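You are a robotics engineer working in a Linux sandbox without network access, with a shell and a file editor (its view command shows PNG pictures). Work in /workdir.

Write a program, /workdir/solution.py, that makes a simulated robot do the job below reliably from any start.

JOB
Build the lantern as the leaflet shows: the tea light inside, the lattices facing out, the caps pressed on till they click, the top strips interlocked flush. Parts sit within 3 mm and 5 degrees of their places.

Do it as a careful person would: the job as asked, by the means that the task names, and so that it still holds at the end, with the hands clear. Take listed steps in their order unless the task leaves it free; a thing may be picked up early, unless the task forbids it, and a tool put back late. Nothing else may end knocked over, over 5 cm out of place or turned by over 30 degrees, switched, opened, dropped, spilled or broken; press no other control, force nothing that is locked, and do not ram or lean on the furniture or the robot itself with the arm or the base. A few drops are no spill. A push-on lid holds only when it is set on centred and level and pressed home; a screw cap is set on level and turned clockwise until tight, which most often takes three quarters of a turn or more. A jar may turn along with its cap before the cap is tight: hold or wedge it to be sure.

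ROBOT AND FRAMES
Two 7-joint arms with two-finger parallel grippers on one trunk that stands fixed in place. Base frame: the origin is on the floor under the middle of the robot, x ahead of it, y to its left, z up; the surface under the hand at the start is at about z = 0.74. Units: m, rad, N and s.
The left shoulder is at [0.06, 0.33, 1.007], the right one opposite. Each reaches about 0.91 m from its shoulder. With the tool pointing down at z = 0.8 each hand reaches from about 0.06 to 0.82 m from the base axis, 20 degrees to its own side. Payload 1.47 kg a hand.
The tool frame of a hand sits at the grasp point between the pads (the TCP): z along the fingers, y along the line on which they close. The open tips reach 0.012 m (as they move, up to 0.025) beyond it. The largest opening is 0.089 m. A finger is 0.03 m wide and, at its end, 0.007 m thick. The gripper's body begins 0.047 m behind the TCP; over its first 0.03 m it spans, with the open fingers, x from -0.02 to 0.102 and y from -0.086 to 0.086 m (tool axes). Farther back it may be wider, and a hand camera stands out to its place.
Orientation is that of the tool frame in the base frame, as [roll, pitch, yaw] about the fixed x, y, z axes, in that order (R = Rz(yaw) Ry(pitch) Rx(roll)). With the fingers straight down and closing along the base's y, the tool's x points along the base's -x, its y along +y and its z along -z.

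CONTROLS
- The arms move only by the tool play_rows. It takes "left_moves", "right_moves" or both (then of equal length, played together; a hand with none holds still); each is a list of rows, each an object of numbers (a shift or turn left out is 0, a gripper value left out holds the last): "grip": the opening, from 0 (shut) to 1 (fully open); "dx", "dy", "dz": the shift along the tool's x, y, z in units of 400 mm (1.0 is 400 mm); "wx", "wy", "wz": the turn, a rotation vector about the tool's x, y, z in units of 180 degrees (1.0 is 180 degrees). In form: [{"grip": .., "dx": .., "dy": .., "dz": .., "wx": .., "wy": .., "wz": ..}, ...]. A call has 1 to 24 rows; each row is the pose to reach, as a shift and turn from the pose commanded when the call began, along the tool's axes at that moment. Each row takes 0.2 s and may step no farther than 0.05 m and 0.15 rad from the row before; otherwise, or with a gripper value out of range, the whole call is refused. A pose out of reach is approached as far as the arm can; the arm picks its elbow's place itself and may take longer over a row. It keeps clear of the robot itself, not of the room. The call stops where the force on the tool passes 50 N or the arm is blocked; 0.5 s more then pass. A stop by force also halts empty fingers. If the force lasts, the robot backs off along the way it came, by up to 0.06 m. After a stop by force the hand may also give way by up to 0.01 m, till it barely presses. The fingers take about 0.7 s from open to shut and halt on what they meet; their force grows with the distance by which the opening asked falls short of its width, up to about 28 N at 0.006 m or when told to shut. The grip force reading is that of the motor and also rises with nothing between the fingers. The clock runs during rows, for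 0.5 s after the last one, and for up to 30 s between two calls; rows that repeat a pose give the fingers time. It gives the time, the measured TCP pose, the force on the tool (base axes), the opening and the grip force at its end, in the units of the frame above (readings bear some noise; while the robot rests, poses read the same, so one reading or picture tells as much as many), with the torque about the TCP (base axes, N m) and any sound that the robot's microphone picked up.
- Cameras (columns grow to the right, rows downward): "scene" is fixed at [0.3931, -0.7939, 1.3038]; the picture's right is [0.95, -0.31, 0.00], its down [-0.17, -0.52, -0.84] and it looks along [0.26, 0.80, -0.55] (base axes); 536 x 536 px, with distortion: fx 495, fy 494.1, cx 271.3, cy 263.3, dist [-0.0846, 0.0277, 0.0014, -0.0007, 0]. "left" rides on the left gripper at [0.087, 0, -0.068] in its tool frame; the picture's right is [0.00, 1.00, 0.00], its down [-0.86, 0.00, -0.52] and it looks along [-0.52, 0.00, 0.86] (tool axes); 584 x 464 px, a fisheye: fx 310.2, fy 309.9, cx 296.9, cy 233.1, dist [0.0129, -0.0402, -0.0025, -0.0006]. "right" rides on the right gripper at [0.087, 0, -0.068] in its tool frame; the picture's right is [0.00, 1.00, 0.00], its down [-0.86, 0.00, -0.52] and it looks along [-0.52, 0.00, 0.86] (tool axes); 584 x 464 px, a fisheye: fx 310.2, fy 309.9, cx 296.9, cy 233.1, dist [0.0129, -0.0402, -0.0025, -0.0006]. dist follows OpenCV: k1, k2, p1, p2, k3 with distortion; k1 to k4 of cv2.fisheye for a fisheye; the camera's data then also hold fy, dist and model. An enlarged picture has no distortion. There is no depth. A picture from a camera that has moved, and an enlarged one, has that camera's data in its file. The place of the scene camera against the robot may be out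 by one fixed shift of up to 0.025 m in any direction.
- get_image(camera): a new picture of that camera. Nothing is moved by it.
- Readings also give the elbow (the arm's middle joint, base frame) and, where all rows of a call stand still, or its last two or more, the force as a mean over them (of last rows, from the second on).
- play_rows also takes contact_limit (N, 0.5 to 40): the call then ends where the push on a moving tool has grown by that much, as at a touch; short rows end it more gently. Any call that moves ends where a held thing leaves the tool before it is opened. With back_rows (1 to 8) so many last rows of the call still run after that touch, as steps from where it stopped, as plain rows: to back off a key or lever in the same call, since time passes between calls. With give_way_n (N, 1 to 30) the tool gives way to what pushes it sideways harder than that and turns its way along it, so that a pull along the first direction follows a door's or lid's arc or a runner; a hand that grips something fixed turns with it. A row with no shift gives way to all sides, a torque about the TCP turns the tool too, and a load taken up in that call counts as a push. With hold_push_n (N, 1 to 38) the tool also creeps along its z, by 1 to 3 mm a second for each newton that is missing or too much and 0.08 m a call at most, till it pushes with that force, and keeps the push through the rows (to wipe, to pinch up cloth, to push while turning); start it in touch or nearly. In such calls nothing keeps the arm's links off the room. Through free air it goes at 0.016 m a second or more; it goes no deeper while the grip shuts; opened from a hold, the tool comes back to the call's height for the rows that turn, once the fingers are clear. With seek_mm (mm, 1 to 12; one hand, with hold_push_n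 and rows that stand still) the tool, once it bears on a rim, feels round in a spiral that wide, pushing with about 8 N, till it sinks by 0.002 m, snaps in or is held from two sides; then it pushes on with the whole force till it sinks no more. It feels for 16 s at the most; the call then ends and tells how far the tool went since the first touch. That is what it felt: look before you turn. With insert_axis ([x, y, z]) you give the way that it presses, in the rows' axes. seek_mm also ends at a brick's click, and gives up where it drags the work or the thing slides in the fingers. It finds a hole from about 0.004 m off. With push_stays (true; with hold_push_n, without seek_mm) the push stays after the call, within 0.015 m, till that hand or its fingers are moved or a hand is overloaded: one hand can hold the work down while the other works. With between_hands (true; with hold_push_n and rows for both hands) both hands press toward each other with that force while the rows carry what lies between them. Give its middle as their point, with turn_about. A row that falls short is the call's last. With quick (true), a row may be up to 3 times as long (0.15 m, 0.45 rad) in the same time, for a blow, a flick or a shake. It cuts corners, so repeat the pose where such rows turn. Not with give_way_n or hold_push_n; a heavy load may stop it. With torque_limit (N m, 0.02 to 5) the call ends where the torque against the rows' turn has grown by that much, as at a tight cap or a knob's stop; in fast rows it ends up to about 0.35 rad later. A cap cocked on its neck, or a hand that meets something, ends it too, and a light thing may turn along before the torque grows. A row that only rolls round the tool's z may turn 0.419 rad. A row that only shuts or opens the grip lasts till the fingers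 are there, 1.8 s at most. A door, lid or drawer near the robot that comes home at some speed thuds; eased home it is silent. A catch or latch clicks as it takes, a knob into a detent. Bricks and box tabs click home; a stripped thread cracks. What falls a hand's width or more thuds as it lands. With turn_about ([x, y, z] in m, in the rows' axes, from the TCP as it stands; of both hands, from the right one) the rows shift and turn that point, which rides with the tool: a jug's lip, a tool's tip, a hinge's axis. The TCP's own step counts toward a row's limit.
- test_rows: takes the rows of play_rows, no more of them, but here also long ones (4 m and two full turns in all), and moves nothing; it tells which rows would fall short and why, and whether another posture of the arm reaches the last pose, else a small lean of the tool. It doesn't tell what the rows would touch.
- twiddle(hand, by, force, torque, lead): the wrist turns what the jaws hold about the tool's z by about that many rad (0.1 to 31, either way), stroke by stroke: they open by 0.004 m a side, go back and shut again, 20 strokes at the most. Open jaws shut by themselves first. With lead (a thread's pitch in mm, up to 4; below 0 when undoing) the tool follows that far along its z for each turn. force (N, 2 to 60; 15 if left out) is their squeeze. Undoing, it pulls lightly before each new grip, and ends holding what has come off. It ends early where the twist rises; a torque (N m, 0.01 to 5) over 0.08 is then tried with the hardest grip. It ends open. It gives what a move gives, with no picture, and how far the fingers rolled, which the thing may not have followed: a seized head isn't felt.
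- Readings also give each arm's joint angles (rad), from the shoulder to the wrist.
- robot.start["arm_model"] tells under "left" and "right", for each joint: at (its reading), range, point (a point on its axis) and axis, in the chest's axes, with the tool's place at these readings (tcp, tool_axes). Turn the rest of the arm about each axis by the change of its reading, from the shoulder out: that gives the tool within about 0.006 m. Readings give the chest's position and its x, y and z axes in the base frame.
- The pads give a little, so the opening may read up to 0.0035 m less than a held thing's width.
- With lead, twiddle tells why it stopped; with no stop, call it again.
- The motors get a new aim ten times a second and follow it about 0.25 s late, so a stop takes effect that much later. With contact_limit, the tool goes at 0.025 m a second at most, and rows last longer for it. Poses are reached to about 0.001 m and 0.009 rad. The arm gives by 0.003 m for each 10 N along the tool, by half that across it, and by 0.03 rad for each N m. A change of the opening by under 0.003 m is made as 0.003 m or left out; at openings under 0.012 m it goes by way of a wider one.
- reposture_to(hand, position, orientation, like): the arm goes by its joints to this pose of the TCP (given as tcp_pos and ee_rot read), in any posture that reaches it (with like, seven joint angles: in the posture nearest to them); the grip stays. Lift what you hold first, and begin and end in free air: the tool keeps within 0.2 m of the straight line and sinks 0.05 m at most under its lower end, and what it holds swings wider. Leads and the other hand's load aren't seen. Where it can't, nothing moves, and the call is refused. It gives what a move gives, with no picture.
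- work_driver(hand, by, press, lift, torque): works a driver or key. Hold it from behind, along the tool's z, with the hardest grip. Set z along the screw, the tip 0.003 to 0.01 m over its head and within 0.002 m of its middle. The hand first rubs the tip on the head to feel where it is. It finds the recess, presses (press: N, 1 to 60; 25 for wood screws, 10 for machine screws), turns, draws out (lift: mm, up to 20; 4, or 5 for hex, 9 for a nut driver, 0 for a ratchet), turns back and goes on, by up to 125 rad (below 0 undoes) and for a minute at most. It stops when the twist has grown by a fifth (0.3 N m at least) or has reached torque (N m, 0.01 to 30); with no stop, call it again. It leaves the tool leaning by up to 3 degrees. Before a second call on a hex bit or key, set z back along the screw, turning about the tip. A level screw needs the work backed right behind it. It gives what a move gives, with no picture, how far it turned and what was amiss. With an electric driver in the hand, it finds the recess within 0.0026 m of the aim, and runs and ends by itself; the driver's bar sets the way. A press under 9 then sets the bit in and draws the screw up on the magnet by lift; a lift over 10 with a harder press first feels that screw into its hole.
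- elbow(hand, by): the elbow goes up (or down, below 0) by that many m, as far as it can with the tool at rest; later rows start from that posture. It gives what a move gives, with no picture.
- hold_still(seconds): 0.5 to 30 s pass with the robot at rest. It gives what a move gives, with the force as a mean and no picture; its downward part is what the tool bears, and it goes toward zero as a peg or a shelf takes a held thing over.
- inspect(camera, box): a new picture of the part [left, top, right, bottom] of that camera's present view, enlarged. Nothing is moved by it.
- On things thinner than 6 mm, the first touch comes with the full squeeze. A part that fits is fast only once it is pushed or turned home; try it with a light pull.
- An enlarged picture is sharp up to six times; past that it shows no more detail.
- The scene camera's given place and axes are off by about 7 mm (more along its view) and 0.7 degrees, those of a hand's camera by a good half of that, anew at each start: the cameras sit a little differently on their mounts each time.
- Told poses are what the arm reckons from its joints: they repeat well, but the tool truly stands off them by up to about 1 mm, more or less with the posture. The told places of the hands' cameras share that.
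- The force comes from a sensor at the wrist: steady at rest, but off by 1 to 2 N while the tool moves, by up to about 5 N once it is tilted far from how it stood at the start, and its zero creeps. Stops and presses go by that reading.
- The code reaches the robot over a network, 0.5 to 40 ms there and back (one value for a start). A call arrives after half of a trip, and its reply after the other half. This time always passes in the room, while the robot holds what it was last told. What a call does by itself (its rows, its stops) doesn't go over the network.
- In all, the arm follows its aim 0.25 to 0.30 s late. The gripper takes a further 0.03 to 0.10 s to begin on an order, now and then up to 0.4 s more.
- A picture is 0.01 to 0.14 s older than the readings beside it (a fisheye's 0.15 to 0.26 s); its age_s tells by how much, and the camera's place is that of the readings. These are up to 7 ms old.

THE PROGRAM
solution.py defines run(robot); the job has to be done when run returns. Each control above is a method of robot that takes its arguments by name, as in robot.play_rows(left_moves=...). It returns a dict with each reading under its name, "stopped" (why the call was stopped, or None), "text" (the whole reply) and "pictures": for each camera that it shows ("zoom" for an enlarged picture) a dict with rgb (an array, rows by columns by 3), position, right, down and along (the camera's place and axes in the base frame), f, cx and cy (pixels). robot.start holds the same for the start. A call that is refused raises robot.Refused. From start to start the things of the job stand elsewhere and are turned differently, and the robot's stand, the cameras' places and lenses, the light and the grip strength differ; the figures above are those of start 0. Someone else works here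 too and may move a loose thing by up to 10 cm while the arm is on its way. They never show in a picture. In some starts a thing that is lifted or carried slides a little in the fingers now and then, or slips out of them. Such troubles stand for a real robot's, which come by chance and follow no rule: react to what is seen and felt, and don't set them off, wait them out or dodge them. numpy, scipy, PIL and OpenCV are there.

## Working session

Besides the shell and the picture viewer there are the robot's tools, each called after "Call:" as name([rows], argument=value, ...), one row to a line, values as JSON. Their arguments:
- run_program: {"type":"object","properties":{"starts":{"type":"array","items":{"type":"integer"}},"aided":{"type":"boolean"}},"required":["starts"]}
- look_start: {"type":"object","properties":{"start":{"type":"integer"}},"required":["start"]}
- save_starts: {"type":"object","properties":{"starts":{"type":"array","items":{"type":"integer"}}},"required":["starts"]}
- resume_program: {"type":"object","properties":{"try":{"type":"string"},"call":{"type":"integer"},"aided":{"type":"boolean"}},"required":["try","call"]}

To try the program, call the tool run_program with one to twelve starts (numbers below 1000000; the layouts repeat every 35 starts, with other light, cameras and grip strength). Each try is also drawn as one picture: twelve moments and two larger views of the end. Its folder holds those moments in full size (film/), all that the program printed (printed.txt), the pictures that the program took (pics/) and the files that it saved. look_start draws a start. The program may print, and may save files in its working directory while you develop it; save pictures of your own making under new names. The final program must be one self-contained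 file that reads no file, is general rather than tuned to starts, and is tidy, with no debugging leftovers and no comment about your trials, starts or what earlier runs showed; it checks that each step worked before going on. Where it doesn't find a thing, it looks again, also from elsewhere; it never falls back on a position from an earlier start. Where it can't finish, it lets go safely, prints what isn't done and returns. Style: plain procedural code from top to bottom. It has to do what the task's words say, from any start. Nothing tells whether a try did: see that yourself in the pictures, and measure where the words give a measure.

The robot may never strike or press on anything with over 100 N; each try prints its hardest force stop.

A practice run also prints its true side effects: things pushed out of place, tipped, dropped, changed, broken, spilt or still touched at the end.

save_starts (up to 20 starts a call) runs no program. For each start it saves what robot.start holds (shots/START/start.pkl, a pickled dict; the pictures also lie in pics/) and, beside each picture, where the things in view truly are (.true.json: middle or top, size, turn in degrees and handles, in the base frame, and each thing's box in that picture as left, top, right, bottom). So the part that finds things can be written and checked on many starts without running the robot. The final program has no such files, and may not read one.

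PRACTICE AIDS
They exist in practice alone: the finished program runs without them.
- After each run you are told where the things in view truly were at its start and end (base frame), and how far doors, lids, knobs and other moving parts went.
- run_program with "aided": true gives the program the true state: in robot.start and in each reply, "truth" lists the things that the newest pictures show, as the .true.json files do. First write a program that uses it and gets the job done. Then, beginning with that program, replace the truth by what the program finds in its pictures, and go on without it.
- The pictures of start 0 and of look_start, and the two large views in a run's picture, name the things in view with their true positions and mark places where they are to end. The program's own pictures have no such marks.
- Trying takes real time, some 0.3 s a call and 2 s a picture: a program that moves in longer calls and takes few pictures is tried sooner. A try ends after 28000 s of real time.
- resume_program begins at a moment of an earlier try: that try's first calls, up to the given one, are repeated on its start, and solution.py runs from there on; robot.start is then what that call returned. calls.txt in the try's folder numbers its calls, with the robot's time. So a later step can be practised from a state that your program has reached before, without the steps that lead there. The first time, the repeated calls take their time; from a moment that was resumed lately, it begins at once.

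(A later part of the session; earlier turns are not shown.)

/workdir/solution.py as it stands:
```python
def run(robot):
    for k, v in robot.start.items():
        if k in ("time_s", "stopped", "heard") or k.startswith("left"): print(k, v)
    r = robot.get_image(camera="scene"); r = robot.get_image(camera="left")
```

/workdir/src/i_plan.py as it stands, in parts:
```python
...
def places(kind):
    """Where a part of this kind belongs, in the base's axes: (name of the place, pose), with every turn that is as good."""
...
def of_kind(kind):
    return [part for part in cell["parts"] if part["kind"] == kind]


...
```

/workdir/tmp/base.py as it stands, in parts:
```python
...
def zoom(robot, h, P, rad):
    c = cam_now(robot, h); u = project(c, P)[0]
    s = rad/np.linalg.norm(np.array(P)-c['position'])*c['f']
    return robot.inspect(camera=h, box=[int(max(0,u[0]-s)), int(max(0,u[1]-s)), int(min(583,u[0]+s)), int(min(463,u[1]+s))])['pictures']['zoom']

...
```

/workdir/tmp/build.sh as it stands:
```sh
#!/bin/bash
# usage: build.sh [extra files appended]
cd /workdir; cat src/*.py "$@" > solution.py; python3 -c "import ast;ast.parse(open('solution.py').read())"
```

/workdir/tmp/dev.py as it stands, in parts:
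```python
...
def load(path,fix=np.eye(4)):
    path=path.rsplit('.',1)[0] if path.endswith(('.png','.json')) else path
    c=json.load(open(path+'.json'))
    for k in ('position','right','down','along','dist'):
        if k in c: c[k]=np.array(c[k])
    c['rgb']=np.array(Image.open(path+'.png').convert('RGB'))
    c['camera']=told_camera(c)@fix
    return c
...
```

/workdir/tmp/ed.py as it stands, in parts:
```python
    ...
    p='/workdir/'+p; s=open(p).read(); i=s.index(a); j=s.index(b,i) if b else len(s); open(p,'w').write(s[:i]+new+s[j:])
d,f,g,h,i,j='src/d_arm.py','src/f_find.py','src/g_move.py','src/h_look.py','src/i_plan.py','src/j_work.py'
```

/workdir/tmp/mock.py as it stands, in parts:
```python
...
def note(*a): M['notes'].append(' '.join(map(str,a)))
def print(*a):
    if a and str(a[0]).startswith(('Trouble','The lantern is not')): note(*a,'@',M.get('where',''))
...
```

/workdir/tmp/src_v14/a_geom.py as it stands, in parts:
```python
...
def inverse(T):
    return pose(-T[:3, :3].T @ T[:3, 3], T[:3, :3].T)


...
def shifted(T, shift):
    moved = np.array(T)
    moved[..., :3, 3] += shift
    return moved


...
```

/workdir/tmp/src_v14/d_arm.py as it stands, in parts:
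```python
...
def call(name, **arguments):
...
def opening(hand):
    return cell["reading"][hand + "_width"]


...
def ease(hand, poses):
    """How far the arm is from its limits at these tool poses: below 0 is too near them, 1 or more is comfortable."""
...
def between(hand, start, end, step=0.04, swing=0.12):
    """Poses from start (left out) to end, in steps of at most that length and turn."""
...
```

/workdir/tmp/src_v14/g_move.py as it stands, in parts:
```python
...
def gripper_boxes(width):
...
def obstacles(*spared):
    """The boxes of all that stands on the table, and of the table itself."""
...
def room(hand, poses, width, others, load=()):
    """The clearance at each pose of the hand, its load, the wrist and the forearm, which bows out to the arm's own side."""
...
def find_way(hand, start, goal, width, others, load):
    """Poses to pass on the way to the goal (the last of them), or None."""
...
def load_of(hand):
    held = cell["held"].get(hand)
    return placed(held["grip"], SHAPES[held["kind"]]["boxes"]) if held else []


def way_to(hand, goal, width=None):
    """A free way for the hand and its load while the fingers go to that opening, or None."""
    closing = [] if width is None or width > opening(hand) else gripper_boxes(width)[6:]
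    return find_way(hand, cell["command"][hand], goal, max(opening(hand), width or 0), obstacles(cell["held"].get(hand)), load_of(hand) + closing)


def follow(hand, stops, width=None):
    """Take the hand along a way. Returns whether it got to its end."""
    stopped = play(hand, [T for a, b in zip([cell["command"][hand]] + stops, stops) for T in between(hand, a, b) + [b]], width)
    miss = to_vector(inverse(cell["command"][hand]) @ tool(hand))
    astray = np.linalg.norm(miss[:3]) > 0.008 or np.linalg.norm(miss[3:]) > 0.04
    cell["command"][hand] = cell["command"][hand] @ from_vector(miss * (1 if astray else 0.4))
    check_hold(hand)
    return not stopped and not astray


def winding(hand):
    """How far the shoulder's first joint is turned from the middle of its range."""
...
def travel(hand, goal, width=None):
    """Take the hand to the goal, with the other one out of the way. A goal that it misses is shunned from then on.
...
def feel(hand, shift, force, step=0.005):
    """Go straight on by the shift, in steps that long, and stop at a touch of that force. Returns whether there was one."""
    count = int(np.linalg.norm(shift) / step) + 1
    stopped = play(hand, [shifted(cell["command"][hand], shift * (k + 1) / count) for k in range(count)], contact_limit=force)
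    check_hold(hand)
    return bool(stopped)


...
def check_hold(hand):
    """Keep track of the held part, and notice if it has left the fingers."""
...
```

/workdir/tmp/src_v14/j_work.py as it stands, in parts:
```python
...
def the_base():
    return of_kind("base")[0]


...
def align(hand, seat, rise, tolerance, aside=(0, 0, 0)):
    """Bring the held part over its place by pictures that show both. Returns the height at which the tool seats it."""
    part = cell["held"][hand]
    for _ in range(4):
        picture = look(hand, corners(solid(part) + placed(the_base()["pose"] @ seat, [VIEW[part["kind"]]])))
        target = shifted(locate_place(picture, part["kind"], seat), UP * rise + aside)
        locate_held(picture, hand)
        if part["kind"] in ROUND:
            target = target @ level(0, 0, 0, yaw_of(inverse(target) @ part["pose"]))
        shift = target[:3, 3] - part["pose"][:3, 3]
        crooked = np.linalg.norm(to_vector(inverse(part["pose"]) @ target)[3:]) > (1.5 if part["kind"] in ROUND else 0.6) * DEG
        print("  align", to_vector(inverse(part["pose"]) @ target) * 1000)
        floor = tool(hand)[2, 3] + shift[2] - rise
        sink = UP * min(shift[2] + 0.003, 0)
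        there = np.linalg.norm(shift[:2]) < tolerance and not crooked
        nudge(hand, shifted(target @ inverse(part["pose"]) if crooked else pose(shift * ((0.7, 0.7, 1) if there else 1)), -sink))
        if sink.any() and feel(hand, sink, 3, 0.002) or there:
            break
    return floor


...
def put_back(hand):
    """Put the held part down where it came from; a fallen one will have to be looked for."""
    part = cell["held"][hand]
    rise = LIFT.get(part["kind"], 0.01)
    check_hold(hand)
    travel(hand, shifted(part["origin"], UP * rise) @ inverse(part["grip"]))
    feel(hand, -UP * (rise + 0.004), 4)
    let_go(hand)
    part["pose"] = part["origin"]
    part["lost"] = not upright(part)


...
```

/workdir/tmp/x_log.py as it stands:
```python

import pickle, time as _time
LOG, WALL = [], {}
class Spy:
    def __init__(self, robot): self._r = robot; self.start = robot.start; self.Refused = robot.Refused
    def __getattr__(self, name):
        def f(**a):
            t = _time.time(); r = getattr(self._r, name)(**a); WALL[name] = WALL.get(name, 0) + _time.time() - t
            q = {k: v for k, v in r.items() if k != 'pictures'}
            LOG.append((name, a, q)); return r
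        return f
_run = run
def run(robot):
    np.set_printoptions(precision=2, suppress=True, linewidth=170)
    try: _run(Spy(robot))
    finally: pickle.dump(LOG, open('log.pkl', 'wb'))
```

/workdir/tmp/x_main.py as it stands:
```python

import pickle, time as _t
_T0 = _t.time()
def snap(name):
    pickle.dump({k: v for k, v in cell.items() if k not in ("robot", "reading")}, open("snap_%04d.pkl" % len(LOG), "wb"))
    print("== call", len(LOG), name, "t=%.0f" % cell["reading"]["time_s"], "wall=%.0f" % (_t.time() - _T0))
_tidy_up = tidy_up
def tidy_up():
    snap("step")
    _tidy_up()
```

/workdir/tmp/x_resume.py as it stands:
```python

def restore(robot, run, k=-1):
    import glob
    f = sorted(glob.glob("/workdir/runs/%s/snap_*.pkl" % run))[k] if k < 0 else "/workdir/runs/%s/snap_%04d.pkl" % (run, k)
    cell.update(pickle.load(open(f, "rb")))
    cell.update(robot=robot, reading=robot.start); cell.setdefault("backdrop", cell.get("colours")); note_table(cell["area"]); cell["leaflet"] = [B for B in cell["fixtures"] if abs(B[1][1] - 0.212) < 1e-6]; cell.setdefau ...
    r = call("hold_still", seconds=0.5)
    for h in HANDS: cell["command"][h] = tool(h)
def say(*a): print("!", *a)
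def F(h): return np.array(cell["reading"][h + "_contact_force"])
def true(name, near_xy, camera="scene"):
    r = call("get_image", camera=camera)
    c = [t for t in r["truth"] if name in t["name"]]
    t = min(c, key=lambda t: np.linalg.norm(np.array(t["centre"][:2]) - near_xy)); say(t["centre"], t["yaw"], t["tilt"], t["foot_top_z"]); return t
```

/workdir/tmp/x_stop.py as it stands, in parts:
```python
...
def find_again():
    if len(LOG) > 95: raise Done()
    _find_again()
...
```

```bash
cd /workdir && python - <<'E'
p='src/g_move.py'; s=open(p).read()
old=s[s.index('def way_to('):s.index('def follow(')]
new='''def way_to(hand, goal, width=None):
    """A free way for the hand and its load while the fingers go to that opening, or None. As a post or a panel may slide
    down in the fingers, its way lies that much higher where the arm allows, and ends over the goal."""
    start, held = cell["command"][hand], cell["held"].get(hand)
    closing = [] if width is None or width > opening(hand) else gripper_boxes(width)[6:]
    surroundings = max(opening(hand), width or 0), obstacles(held), load_of(hand) + closing
    stops = find_way(hand, start, goal, *surroundings)
    if stops and held and held["kind"] in ("post", "panel"):
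        higher = [shifted(T, UP * next((rise for rise in (0.035, 0.025, 0.015) if ease(hand, shifted(T, UP * rise)) > 0.08), 0))
                  for T in [start] + stops]
        poses = np.array([T for a, b in zip([start] + higher, higher) for T in between(hand, a, b, 0.012, 0.07)])
        if ease(hand, poses).min() > min(0.05, ease(hand, start) - 0.02) and room(hand, poses, *surroundings).min() > 1.5 * MM:
            return higher
    return stops


'''
s=s.replace(old,new); open(p,'w').write(s)
p='src/j_work.py'; s=open(p).read()
old='there = np.linalg.norm(shift[:2]) < tolerance and not crooked'
new='there = np.linalg.norm(shift * (1, 1, 0.05)) < tolerance and not crooked'
assert old in s; s=s.replace(old,new)
old='''    rise = LIFT.get(part["kind"], 0.01)
    check_hold(hand)
    travel(hand, shifted(part["origin"], UP * rise) @ inverse(part["grip"]))
    feel(hand, -UP * (rise + 0.004), 4)
'''
new='''    check_hold(hand)
    travel(hand, shifted(part["origin"], UP * LIFT.get(part["kind"], 0.01)) @ inverse(part["grip"]))
    feel(hand, UP * (part["origin"][2, 3] - part["pose"][2, 3] - 0.004), 4)
'''
assert old in s; s=s.replace(old,new)
open(p,'w').write(s)
E
cat tmp/mock.py | head -150; sed -n 100,365p src/k_lost.py
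```

```text
"""Kinematic stand-in for the robot: runs the planning code on saved layouts with random changes. usage: mock.py srcdir first last"""
import sys, glob, pickle, time, os, io, contextlib, traceback
os.environ["OMP_NUM_THREADS"]=os.environ["OPENBLAS_NUM_THREADS"]="1"
for _f in sorted(glob.glob(sys.argv[1]+'/*.py')): exec(compile(open(_f).read(),_f,'exec'))
np.set_printoptions(precision=3,suppress=True,linewidth=170)
RUNS={}
for d in sorted(glob.glob('/workdir/runs/0[3-9]*_start*')):
    S=sorted(glob.glob(d+'/snap_*.pkl'))
    if len(S)>3 and int(S[0][-8:-4])<10: RUNS[int(d.split('start')[-1])%35]=S
M={}
def note(*a): M['notes'].append(' '.join(map(str,a)))
def print(*a):
    if a and str(a[0]).startswith(('Trouble','The lantern is not')): note(*a,'@',M.get('where',''))
def put(hand,T,w):
    r=cell['reading']; r[hand+'_tcp_pos']=T[:3,3].copy(); r[hand+'_ee_rot']=Rotation.from_matrix(T[:3,:3]).as_euler('xyz'); r[hand+'_width']=w; cell['command'][hand]=T
def play(hand,poses,width=None,**o):
    w0=opening(hand); w1=w0 if width is None else max(width,M['block'])
    caller=sys._getframe(1).f_code.co_name
    if caller in ('go','follow') and hand not in cell['held']:
        P=[cell['command'][hand]]+list(poses); oth=obstacles()
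        for k in range(1,len(P)):
            for lag in (0.0,0.35):
                w=w0+np.clip(w1-w0,*(np.array([-1,1])*0.127*max(0.2*k+0.2-lag,0)))
                if k<8 and abs(w1-w0)>0.003:
                    g=gaps([P[k]],gripper_boxes(w),oth)[0]
                    if g<-0.001: note('HIT',round(g*1000,1),'row',k,'w',round(w0,3),round(w1,3),sys._getframe(3).f_code.co_name); break
    put(hand,poses[-1],w1); M['rows']+=len(poses); M['calls']+=1
    if o.get('contact_limit')==18: cell['snaps']+=1
    return None
def winding(hand): return 0
def look(hand,points): return dict(tool=tool(hand))
def moved(part):
    if M['victim'] is not part: return False
    M['victim']=None; r=M['r']
    for _ in range(200):
        a=r.uniform(0,7); T=shifted(part['pose'],r.uniform(0.03,0.1)*np.array([np.cos(a),np.sin(a),0]))@level(0,0,0,r.uniform(-0.5,0.5))
        B=SHAPES[part['kind']]['boxes']; mem=[part]+(seated() if part['kind']=='base' else [])
        if on_table(corners(placed(T,B)),0.01).all() and gaps([T],B,obstacles(*mem)[1:])[0]>0.006:
            note('moved',part['kind'],part['pose'][:2,3],T[:2,3])
            if part['kind']=='base': move_lantern(T)
            part.update(pose=T,lost=True); return True
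    return False
def locate_lantern(picture,doubt=1):
    if moved(the_base()): raise Trouble('the lantern is not where it was')
    if doubt>1:
        r=M['r']
        for _ in range(50):
            T=shifted(the_base()['pose'],np.r_[r.normal(0,0.002,2),0])@level(0,0,0,r.normal(0,6)*DEG)
            if gaps([T],SHAPES['base']['boxes'],obstacles(the_base(),*seated())[1:])[0]>0: move_lantern(T); break
    return the_base()['pose']
def locate_place(picture,kind,seat): return locate_lantern(picture)@seat
def locate_held(picture,hand): p=cell['held'][hand]; p['pose']=tool(hand)@p['grip']
def locate_part(picture,part,lengthwise=2.5):
    if moved(part): raise Trouble('the %s is not where it was'%part['kind'])
    return part['pose']
def tell_notches(part,pictures): return False
def check_seat(hand,part,seat): part['pose']=the_base()['pose']@seat
def examine(part): pass
def find_again():
    for hand,side in (('right',-1),('left',1)):
        for x,y,z,yaw,lx,ly in SURVEY[:1]+SURVEY[-1:]: travel(hand,aim((x,0.065+side*(y-0.065),z),np.pi+side*yaw*DEG,(lx,side*ly)),FULL_OPENING)
    for p in cell['parts']:
        if p.get('lost'):
            p['lost']=False
            if p['kind']!='base':
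                n=0
                for way in np.arange(4)*np.pi/2+2:
                    try: view_from(apply(p['pose'],middle_of(p['kind'])),0.2+0.6*size_of(p['kind']),(0.6*np.cos(way),0.6*np.sin(way),-1)); n+=1
                    except Trouble as t: note('view',t)
_take_up,_let_go,_fit_next=take_up,let_go,fit_next
def take_up(hand,part,grasp): M['block']=grasp['thickness']; _take_up(hand,part,grasp)
def let_go(hand): M['block']=0; _let_go(hand)
def fit_next(kind): M['where']=kind; _fit_next(kind)
def take_stock(): pass
def drag(part,way,hand,poses):
    note('DRAG',part['kind'],part['pose'][:2,3],way[-1][:2],hand)
    travel(hand,shifted(poses[0],UP*0.03),0); put(hand,shifted(poses[-1],UP*BACK_OFF),0); part['pose']=shifted(part['pose'],way[-1])
def one(seed):
    lay=sorted(RUNS)[seed%len(RUNS)]; r=np.random.default_rng(seed); cell.clear()
    for f in RUNS[lay][1:]:
        cell.update(pickle.load(open(f,'rb')))
        if 'colours' in cell: break
    cell['leaflet']=[B for B in cell['fixtures'] if abs(B[1][1]-0.212)<1e-6]; cell['missed']={h:[] for h in HANDS}; note_table(cell['area'])
    cell['reading']={'stopped':None}
    shift=np.r_[r.normal(0,0.006,2),0]
    for h in HANDS:
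        put(h,cell['command'][h],FULL_OPENING); cell['reading'].update({h+'_contact_force':[0,0,30],h+'_finger_force':0,h+'_joint angles':[0]*7})
    for p in cell['parts']:
        p['pose']=shifted(p['pose'],np.r_[r.normal(0,0.001,2),0])
    M.update(notes=[],block=0,rows=0,calls=0,r=r,where='base')
    C=[p for p in cell['parts'] if p['kind'] in SMALL]+of_kind('frame')+of_kind('light')+3*of_kind('base')
    M['victim']=C[r.integers(len(C))] if seed%5 else None
    t=time.time(); ok=True
    try: build()
    except Trouble as e: ok=False; note('GAVE UP',e)
    except Exception: ok=False; note(traceback.format_exc()[-400:])
    if not ok: pickle.dump(dict(cell),open('/workdir/tmp/mock_%d.pkl'%seed,'wb'))
    sys.stdout.write('%d L%d %s rows %d calls %d cpu %.0f | %s\n'%(seed,lay,'ok' if ok else 'FAIL',M['rows'],M['calls'],time.time()-t,' | '.join(M['notes']))); sys.stdout.flush()
if __name__=='__main__':
    for seed in (range(int(sys.argv[2]),int(sys.argv[3])) if len(sys.argv)==4 else map(int,filter(None,sys.argv[2].split(',')))): one(seed)
    chosen = random.choice(len(boxes), count, p=volumes / volumes.sum())
    return np.array([apply(boxes[k][0], boxes[k][1] * np.sin(random.uniform(-2, 2, 3))) for k in chosen]) - middle_of(kind)


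def likely_spots(part, pictures):
    """The middles of the lumps of this part's colours that nothing accounts for, the likeliest first."""
    ground = map_points(cell["table"])[cell["area"]]
    points = grid(ground.min(axis=0) + UP * 0.003, ground.max(axis=0) + UP * 0.21, 1.5 * VOXEL)
    signs = evidence(part["kind"], pictures, points) * on_table(points, 0)
    labels, count = ndimage.label(signs > 0.25, np.ones((3, 3, 3)))
    index = np.arange(count) + 1
    spots = points[0, 0, 0] + 1.5 * VOXEL * np.reshape(ndimage.center_of_mass(signs, labels, index), (-1, 3))
    worth = np.sqrt(ndimage.sum(signs - 0.2, labels, index)) / (0.3 + np.linalg.norm(spots[:, :2] - part["pose"][:2, 3], axis=1))
    print("  spots", spots[np.argsort(-worth)[:3]].round(3).tolist(), np.sort(worth)[::-1][:3])
    return spots[np.argsort(-worth)]


def likely_poses(kind, pictures, spot):
    """How well a part can fill what the pictures show near the spot, and the poses that do so: different ones of any
    slant, the best first, and then the best for each way in which it can rest on the table."""
    body, size, random = body_points(kind), size_of(kind), np.random.default_rng(0)
    step = min(VOXEL, size / 10)
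    points = grid(spot - 1.5 * size - 0.02, spot + 1.5 * size + 0.02, step)
    signs = np.where(points[..., 2] < cell["table"], -1, evidence(kind, pictures, points))

    def filling(middles, turns):
        at = (middles[:, None] + body @ turns.transpose(0, 2, 1) - points[0, 0, 0]) / step
        return ndimage.map_coordinates(signs, np.moveaxis(at, -1, 0), order=1, cval=-1).mean(axis=1)

    def climb(middles, turns, shifts, swings, counts):
        scores = filling(middles, turns)
        for count, scale in zip(counts, (0.25, 0.15, 0.08, 0.04)):
            best = np.argsort(-scores)[:count]
            middles, turns, scores = middles[best], turns[best], scores[best]
            for _ in range(15):
                moved = middles + 0.6 * scale * size * random.normal(size=(count, 3)) * shifts
                turned = turn(scale * random.normal(size=(count, 3)) * swings) @ turns
                new = filling(moved, turned)
                better = new > scores
                middles[better], turns[better], scores[better] = moved[better], turned[better], new[better]
        return [(scores[k], pose(middles[k] - turns[k] @ middle_of(kind), turns[k])) for k in np.argsort(-scores)]

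    chance = np.maximum(ndimage.gaussian_filter(signs, 1).ravel(), 0) ** 2 + 1e-9
    middles = random.choice(points.reshape(-1, 3), 6000, p=chance / chance.sum())
    turns = Rotation.from_quat(random.normal(size=(6000, 4))).as_matrix()
    slanted, poses = climb(middles, turns, 1, 1, (1500, 600, 400, 300)), []
    top = slanted[0][0]
    for score, T in slanted:
        if score > top - 0.4 * max(top, 0.3) and len(poses) < 40 and all(np.linalg.norm(T[:3, 2] - other[:3, 2]) > 0.35 for other in poses):
            poses.append(T)
    for up in [UP, (1, 0, 0)] + [(0, 1, 0)] * (kind == "panel" or kind.endswith("strip")):
        rest = laid(kind, np.eye(4), np.array(up))
        lying = np.c_[middles[:1000, :2], np.full(1000, apply(rest, middle_of(kind))[2])]
        poses.append(climb(lying, turn(UP * random.uniform(0, 7, (1000, 1))) @ rest[:3, :3], 1 - UP, UP, (100, 60, 30, 20))[0][1])
    print("  filling", top.round(2), len(poses))
    return top, poses


def poses_on_base(pictures):
    """Poses in which a post may lie on the base, where its colour does not give it away: those whose edges show best."""
    middle, found = apply(the_base()["pose"], UP * 0.022), []
    shifts = grid((-0.072, -0.072, 0), (0.073, 0.073, 0.001), 0.004).reshape(-1, 3) @ the_base()["pose"][:3, :3].T
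    for yaw in np.arange(72) * 5 * DEG:
        T = shifted(resting("post", turn(UP * yaw) @ turn((0, np.pi / 2, 0)), middle[:2]), UP * 0.022)
        scores = np.zeros(len(shifts))
        for picture in pictures:
            points, normals, weights = (values[::3] for values in visible_edges(picture, SHAPES["post"], T, []))
            if len(points):
                scores += edge_values(picture, 0, project(picture, apply(T, points) + shifts[:, None]), normals) @ weights / weights.sum()
        found += [(scores[k], shifted(T, shifts[k])) for k in np.argsort(-scores)[:40]]
    poses = []
    for _, T in sorted(found, key=lambda guess: -guess[0]):
        if (len(poses) < 20 and not any(near(T, other, 0.008, 6 * DEG) for other in poses)
                and gaps([T], SHAPES["post"]["boxes"], obstacles())[0] > -0.004):
            poses.append(T)
    return poses


def turned_over(kind, T):
    """Poses that fill nearly the same room as T."""
    quarters = {"post": [(0, 0, spin) for spin in (0.25, 0.5, 0.75, 1, 2, 3)] + [(2, 0, 0)], "panel": [(0, 1, 0)], "frame": [(2, 0, 0)]}.get(kind, [(2, 0, 0)])
    quarters += [(1, 0, 0), (-1, 0, 0)] * kind.endswith("strip")
    return [T @ pose(middle_of(kind), turn(np.array(quarter) * np.pi / 2)) @ pose(-middle_of(kind)) for quarter in quarters]


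def fit_views(part, guess, pictures, search, level_only=False):
    """Fit a part that may lie in any way to several pictures in turn. Returns its pose and mean match."""
    kind, T, matches = part["kind"], guess, []
    swing = np.clip(0.12 / size_of(kind), 2, 8)
    spread = np.array([2, 2, 0.8, 0.15, 0.15, swing] if level_only else [2, 2, 2, swing, swing, 0.01 if kind in ROUND else swing])
    for scale, picture in itertools.product((1, 0.4), pictures):
        pivot = pose(apply(T, middle_of(kind)), None if level_only else T[:3, :3])
        T, match = fit_shape(picture, SHAPES[kind], T, scale * spread, screens_for(picture, part), pivot, search and scale == 1)
        matches.append(match)
    return T, np.mean(sorted(matches[len(pictures):])[-3:])


def hole_seen(T, pictures):
    """From 1 if the pictures show a dark hole where a cap at T has it, to -1 if they show none; 0 if it is turned away."""
    circle = np.array([(np.cos(angle), np.sin(angle), 0) for angle in np.arange(12) * np.pi / 6]) * MM
    votes = []
    for picture in pictures:
        if dot(unit(picture["camera"][:3, 3] - T[:3, 3]), T[:3, 2]) < -0.4:
            colours = from_above(picture, picture["rgb"], apply(T, np.array([3 * circle, 7.3 * circle])), 0)
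            hole, rim = np.log(np.median(colours.mean(axis=2), axis=1) + 8)
            votes.append(np.clip((rim - hole - 0.2) / 0.2, -1, 1))
    return np.mean(votes or [0])


def best_pose(part, guesses, pictures):
    """The pose that matches the pictures best, from among the guesses, their look-alikes and the rests near them; with its
    worth. A pose counts for less if it sinks into things, floats or is another part's, and for more if it lies squarely."""
    kind, others = part["kind"], obstacles(part)
    supports = [B for B in others if not any(B is sheet for sheet in cell["leaflet"])]
    taken = [apply(other["pose"], middle_of(other["kind"])) for other in cell["parts"]
             if other is not part and not other.get("lost") and other["kind"].split()[-1] == kind.split()[-1]]

    def worth(fit):
        T, match = fit
        sunk = cell["table"] - corners(placed(T, SHAPES[kind]["boxes"]))[:, 2].min()
        afloat = gaps([T], SHAPES[kind]["boxes"], supports)[0]
        buried = -gaps([T], SHAPES[kind]["boxes"], others)[0] * (abs(T[2, 2]) < 0.98)
        twin = any(np.linalg.norm(apply(T, middle_of(kind)) - middle) < min(0.1 * size_of(kind) + 0.002, 0.006) for middle in taken)
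        match += 0.15 * hole_seen(T, pictures) if kind == "cap" else 0
        return match - 40 * max(sunk - 0.003, afloat - 0.004, 0.4 * (buried - 0.006), 0) - twin + 0.05 * (settled(kind, T) is not T)

    fits = sorted((fit_views(part, T, pictures, False) for T in guesses), key=worth, reverse=True)
    fits += [fit_views(part, T, pictures, True) for T in [T for T, _ in fits[:3]] + guesses[:3]]
    rests = [nearest_rest(kind, T) for T, _ in sorted(fits, key=worth, reverse=True)[:3]]
    fits += [fit_views(part, T, pictures, True, True) for T in rests + [T for T in guesses[-3:] if settled(kind, T) is not T]]
    best = max(fits, key=worth)
    for _ in range(3):
        before, best = best, max([best] + [fit_views(part, T, pictures, True) for T in turned_over(kind, best[0])], key=worth)
        if worth(best) < worth(before) + 0.02:
            break
    print("  fits", np.sort([worth(fit) for fit in fits])[::-1][:8], round(worth(best), 2))
    return best[0], worth(best)


def resting(kind, rotation, at=(0, 0)):
    """The pose of a part that rests on the table, turned like that, with its middle over that place."""
    lowest = (corners(SHAPES[kind]["boxes"]) @ rotation[2]).min()
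    return pose(np.r_[at - (rotation @ middle_of(kind))[:2], cell["table"] - lowest], rotation)


def laid(kind, T, up):
    """The pose of a part at T that is let down on the table with this direction of its own upward."""
    up = T[:3, :3] @ up
    return resting(kind, turn(unit(np.cross(up, UP)) * np.arccos(np.clip(up[2], -1, 1))) @ T[:3, :3], apply(T, middle_of(kind))[:2])


def nearest_rest(kind, T):
    ups = np.array([UP, unit(T[2, :3] * (1, 1, 0))]) if kind in ROUND else np.r_[np.eye(3), -np.eye(3)]
    return laid(kind, T, ups[np.argmax(ups @ T[2, :3])])


def settled(kind, T):
    """T, made exact if the part lies squarely on the table."""
    exact, points = nearest_rest(kind, T), corners(SHAPES[kind]["boxes"])
    return exact if np.linalg.norm(apply(exact, points) - apply(T, points), axis=1).max() < 2.7 * MM else T


def head_up(kind, T):
    """A panel is alike at both ends: of its two poses, the one that has the top end higher."""
    return T @ pose(2 * middle_of(kind), turn((0, np.pi, 0))) if kind == "panel" and T[2, 2] < 0 else T


def upright(part):
    return part["pose"][2, 2] > np.cos(0.3 * DEG)


def study(part, guess, surveyed=()):
    """Look from all sides at where the part may be. Returns the worth of its likeliest pose there, that pose and the pictures."""
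    kind, spot, close = part["kind"], apply(guess, middle_of(part["kind"])), []
    part.update(lost=False, pose=guess)
    for way in np.arange(4) * np.pi / 2 + cell["surveys"]:
        try:
            hand = view_from(spot, 0.2 + 0.6 * size_of(kind), (0.6 * np.cos(way), 0.6 * np.sin(way), -1))
            close.append(look(hand, corners([(pose(spot), np.array([1, 1, 0.3]) * (size_of(kind) + 0.035))])))
        except Trouble as trouble:
            print("Trouble:", trouble)
    part["lost"] = True
    if len(close) < 2:
        return 0.0, part["pose"], close
    guesses = [guess] + likely_poses(kind, close + list(surveyed), spot)[1]
    if kind == "post" and np.linalg.norm(spot - the_base()["pose"][:3, 3]) < 0.14:
        guesses[2:2] = poses_on_base(close)
    T, worth = best_pose(part, guesses, close)
    for picture in close:
        trace(picture, SHAPES[kind], screens_for(picture, part), T, T, worth, None)
    return worth, T, close


def adopt(part, worth, T, close, surveyed=()):
    """Take it that the part lies as study() has found, if that is sure enough; and tell its sides apart."""
    if worth < 0.72:
        return
    kind, T = part["kind"], head_up(part["kind"], T)
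    if kind.endswith("strip") and T[2, 2] < -0.5:
        part["kind"], T = OTHER_STRIP[kind], T @ STRIP_OVER
    part.pop("notches", None)
    part.update(lost=False, pose=settled(kind, T))
    if kind == "post":
        tell_grooves(part, close)
    if kind == "panel":
        tell_lattice(part, close + showing(part, surveyed))
    print("found", part["kind"], round(worth, 2), apply(part["pose"], middle_of(kind)).round(4).tolist(), part["pose"][2, :3], part["pose"] is T)


def examine(part):
    """Find how a part lies that has been moved; it counts as lost if it is not about where it should be."""
    adopt(part, *study(part, part["pose"]))


def ground_cells(boxes, margin):
    """The map's cells under the boxes."""
    cells = np.zeros(MAP_SIZE, np.uint8)
    for B in boxes:
        at = np.round((corners(placed(np.eye(4), [B], margin))[:, :2] - MAP_CORNER) / MAP_STEP).astype(np.int32)
        cv2.fillConvexPoly(cells, cv2.convexHull(at[:, ::-1].copy()), 1)
    return cells > 0


def find_lantern(pictures):
    """Find the base anew by its footprint."""
    base, occupied = the_base(), occupancy(pictures, cell["table"] + 7 * MM) * cell["area"]
    loose = [B for part in cell["parts"] if not part.get("lost") and "seat" not in part for B in solid(part)]
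    occupied[ground_cells(cell["fixtures"] + loose, 4 * MM) & (occupied > -0.5)] = 0
    T = take_footprint(occupied, "base", 0.55)
    if T is None:
        raise Trouble("the base is not to be found")
    turned = yaw_of(inverse(base["pose"]) @ T)
    move_lantern(T @ level(0, 0, 0, wrap(turned, np.pi / 2) - turned))
    base["lost"] = False


def find_part(part, pictures):
    """Look closely at the places where the survey's pictures show something like the part, and at the base for a post."""
    kind, last_known, best = part["kind"], part["pose"], (0.0, part["pose"], [])
    fillings = [likely_poses(kind, pictures, spot) for spot in likely_spots(part, pictures)[:4]]
    guesses = [fillings[k][1][0] for k in np.argsort([0.2 * rank - filling for rank, (filling, _) in enumerate(fillings)])]
    if kind == "post":
        guesses.insert(1, shifted(resting(kind, turn((0, np.pi / 2, 0)), the_base()["pose"][:2, 3]), UP * 0.022))
    for guess in guesses:
        best = max(best, study(part, guess, pictures), key=lambda finding: finding[0])
        if best[0] > 0.9:
            break
    adopt(part, *best, pictures)
    if part["lost"]:
        part["pose"] = last_known
        raise Trouble("the %s is not to be found" % kind)


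def find_again():
    """Survey the table anew for the parts that are not where they were."""
    pictures = survey()
    for part in cell["parts"]:
        points = apply(part["pose"], body_points(part["kind"]) + middle_of(part["kind"]))[None]
        bare = np.array([from_above(picture, tints(picture)[..., 1], points, -1)[0] for picture in pictures]) > 0.03
        if "seat" not in part and (bare.sum(axis=0) >= 2).mean() > 0.4:
            part["lost"] = True
    if the_base().get("lost"):
        find_lantern(pictures)
    cell["latest colours"] = learn_colours(pictures)
    for part in [part for part in cell["parts"] if part.get("lost")]:
        find_part(part, pictures)
```

```bash
cd /workdir && python - <<'E'
s=open('tmp/mock.py').read()
s=s.replace("if __name__=='__main__':","""_way_to=way_to
def way_to(hand,goal,width=None):
    st=_way_to(hand,goal,width); h=cell['held'].get(hand)
    if st and h and h['kind'] in ('post','panel'): note('R%s%.0f/%.0f'%(h['kind'][:2],1000*(st[0][2,3]-cell['command'][hand][2,3]),1000*(st[-1][2,3]-goal[2,3])))
    return st
if __name__=='__main__':""")
open('tmp/mock_r.py','w').write(s)
E
(timeout 550 python tmp/mock_r.py src 0 18 > tmp/m_a.txt 2>&1 & timeout 550 python tmp/mock_r.py src 18 35 > tmp/m_b.txt 2>&1; wait); cat tmp/m_a.txt tmp/m_b.txt | grep -o "Rp[oa][-0-9/]*" | sort | uniq -c | sort -k2; cat tmp/m_a.txt tmp/m_b.txt | grep -c " ok "; cat tmp/m_a.txt tmp/m_b.txt | grep -v " ok " | cut -c1-400
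```

```text
      4 Rpa0/35
    136 Rpa35/35
    140 Rpo35/35
35
```

```bash
cd /workdir && cat > tmp/r2.py <<'E'

def run(robot):
    restore(robot, "074_start17511", 40)
    truth = []
    for cam in ("scene", "left"):
        truth += call("get_image", camera=cam).get("truth", [])
    say([(t["name"], t["centre"], t.get("tilt")) for t in truth if "panel" in t["name"]])
    B = the_base()["pose"]
    def seat_it(part, name, seat): part.update(place=name, seat=seat, pose=B @ seat, clicked=False)
    seat_it(of_kind("light")[0], *places("light")[0])
    for p, pl in zip(of_kind("post"), places("post")): seat_it(p, *pl)
    panels = sorted(of_kind("panel"), key=lambda p: -p["pose"][0, 3])
    at = [np.array(t["centre"][:2]) for t in truth if "panel" in t["name"]]
    used = [pl for pl in places("panel") if any(np.linalg.norm((B @ pl[1])[:2, 3] - a) < 0.02 for a in at)]
    say([pl[0] for pl in used])
    if len(used) != 3: used = [pl for pl in places("panel") if pl[0] != 1]
    for p, pl in zip(panels, used): seat_it(p, *pl)
    panels[3]["lost"] = True
    find_again()
    snap("found")
    say(panels[3]["pose"])
E
bash tmp/build.sh tmp/x_main.py tmp/x_trace.py tmp/x_resume.py tmp/r2.py tmp/x_log.py
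```

```text
(no output)
```

Call:
resume_program(try="073_start17511", call=305, aided=true)

```text
start 17511: the program ran to its end; ended at 794 s after 46 calls; force stops 2, the hardest at 50 N; side effects: none; picture: runs/077_start17511/film.png
truly, at the start (base frame, m): 
truly, at the end (base frame, m): 
3 ! []
3 ! []
46 ! [[-1.   -0.01  0.03  0.54]
 [-0.03 -0.05 -1.    0.47]
 [ 0.01 -1.    0.04  0.76]
 [ 0.    0.    0.    1.  ]]
```

```bash
cd /workdir && cat runs/077_start17511/trace.txt | cut -c1-200; ls runs/077_start17511; python - <<'E'
from PIL import Image
import glob
f=sorted(glob.glob('runs/077_start17511/ov_*.jpg'))
out=Image.new('RGB',(1500,1000))
for k,n in enumerate(f[:6]):
    i=Image.open(n).convert('RGB'); i.thumbnail((500,500)); out.paste(i,((k%3)*500,(k//3)*500))
out.save('tmp/v.png')
E
```

```text
! []
! []
  spots [[0.541, 0.413, 0.779], [0.594, 0.037, 0.763], [0.484, 0.117, 0.847]] [85.59 16.43  7.5 ]
  filling 0.34 13
  filling -0.16 8
  filling -0.01 5
  filling -0.21 43
  filling 0.37 9
  fits [0.99 0.98 0.98 0.98 0.94 0.94 0.94 0.8 ] 0.99
    #1 panel m=0.99 [ 0.  0. -0.  0. -0.  0.]
    #2 panel m=0.99 [ 0.  0. -0.  0. -0.  0.]
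    #3 panel m=0.99 [ 0.  0. -0.  0. -0.  0.]
    #4 panel m=0.99 [ 0.  0. -0.  0. -0.  0.]
  lattice 985 2254 0 0 0.57
found panel 0.99 [0.5387, 0.4116, 0.7599] [ 0.01 -1.    0.04] True
== call 46 found t=794 wall=427
! [[-1.   -0.01  0.03  0.54]
 [-0.03 -0.05 -1.    0.47]
 [ 0.01 -1.    0.04  0.76]
 [ 0.    0.    0.    1.  ]]
calls.txt
film
film.png
log.pkl
ov_001.jpg
ov_002.jpg
ov_003.jpg
ov_004.jpg
pics
printed.txt
snap_0046.pkl
solution.py
trace.txt
```

View /workdir/tmp/v.png

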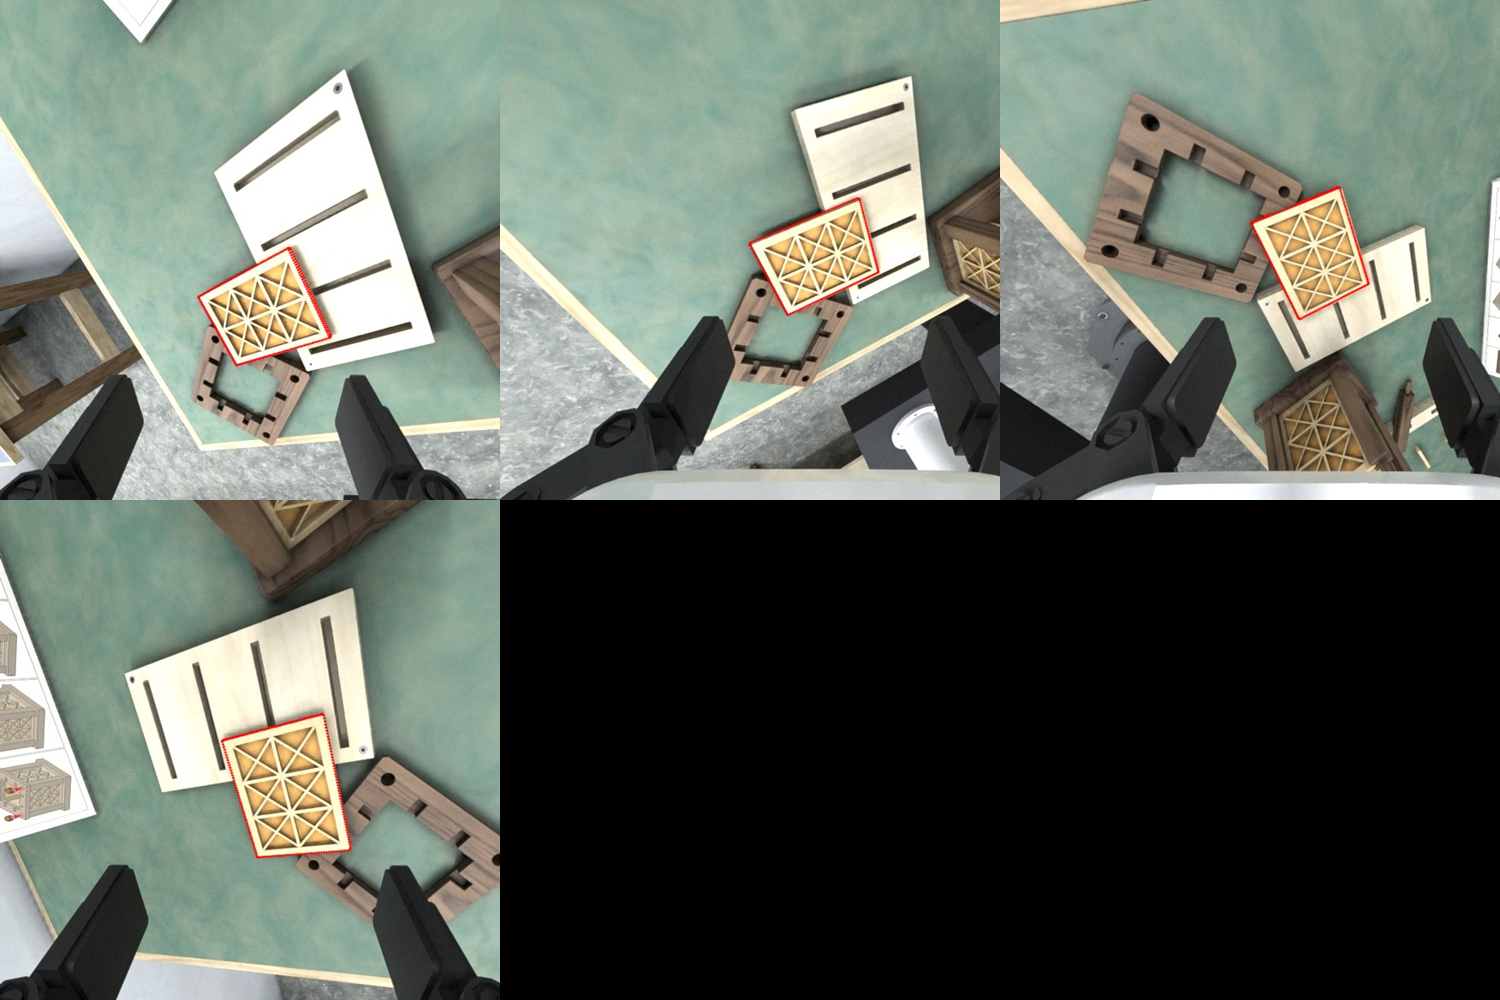

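```bash
cd /workdir && python - <<'E'
import pickle
L=pickle.load(open('runs/077_start17511/log.pkl','rb'))
for k,(n,a,q) in enumerate(L[:8]):
    print(k,n,list(a)[:1],len(a.get('left_moves',[])),q.get('left_tcp_pos'),q.get('left_ee_rot'),q.get('left_width'),q.get('left_contact_force'),q.get('stopped'),q.get('heard'))
for k,(n,a,q) in enumerate(L):
    if q.get('stopped') or q.get('heard'): print(k,n,q.get('stopped'),q.get('heard'),q.get('left_tcp_pos'),q.get('right_tcp_pos'))
from PIL import Image
import glob
f=sorted(glob.glob('runs/077_start17511/pics/*.png'))
print(f[-26:])
k=[i for i,n in enumerate(f) if 'scene' in n][-1]
g=sorted(glob.glob('runs/073_start17511/pics/*zoom.png'))
out=Image.new('RGB',(1500,1000))
for j,n in enumerate([f[k],f[k+1]]+g[-10:-6]):
    i=Image.open(n).convert('RGB'); i.thumbnail((500,500)); out.paste(i,((j%3)*500,(j//3)*500))
out.save('tmp/v.png')
E
```

```text
0 hold_still ['seconds'] 0 [0.4801, 0.3276, 0.887] [3.138, 0.0, 1.571] 0.02 [0.2, 0.3, 0.2] None None
1 get_image ['camera'] 0 None None None None None None
2 get_image ['camera'] 0 None None None None None None
3 play_rows ['left_moves'] 11 [0.3301, 0.5994, 1.1205] [-3.141, 0.002, 0.698] 0.02 [-0.1, -0.1, 0.1] None None
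4 play_rows ['right_moves'] 0 [0.3302, 0.5993, 1.1204] [-3.141, 0.002, 0.698] 0.02 [0.1, 0.1, 0.3] None None
5 get_image ['camera'] 0 None None None None None None
6 play_rows ['right_moves'] 0 [0.3303, 0.5995, 1.1205] [-3.141, 0.002, 0.698] 0.02 [0.0, 0.2, 0.4] None None
7 get_image ['camera'] 0 None None None None None None
['runs/077_start17511/pics/349_zoom.png', 'runs/077_start17511/pics/351_scene.png', 'runs/077_start17511/pics/352_left.png', 'runs/077_start17511/pics/355_right.png', 'runs/077_start17511/pics/357_right.png', 'runs/077_start17511/pics/359_right.png', 'runs/077_start17511/pics/361_right.png', 'runs/077_start17511/pics/363_right.png', 'runs/077_start17511/pics/365_right.png', 'runs/077_start17511/pics/367_right.png', 'runs/077_start17511/pics/369_right.png', 'runs/077_start17511/pics/373_left.png', 'runs/077_start17511/pics/375_left.png', 'runs/077_start17511/pics/377_left.png', 'runs/077_start17511/pics/379_left.png', 'runs/077_start17511/pics/381_left.png', 'runs/077_start17511/pics/383_left.png', 'runs/077_start17511/pics/385_left.png', 'runs/077_start17511/pics/387_left.png', 'runs/077_start17511/pics/390_zoom.png', 'runs/077_start17511/pics/392_zoom.png', 'runs/077_start17511/pics/394_zoom.png', 'runs/077_start17511/pics/397_zoom.png']
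```

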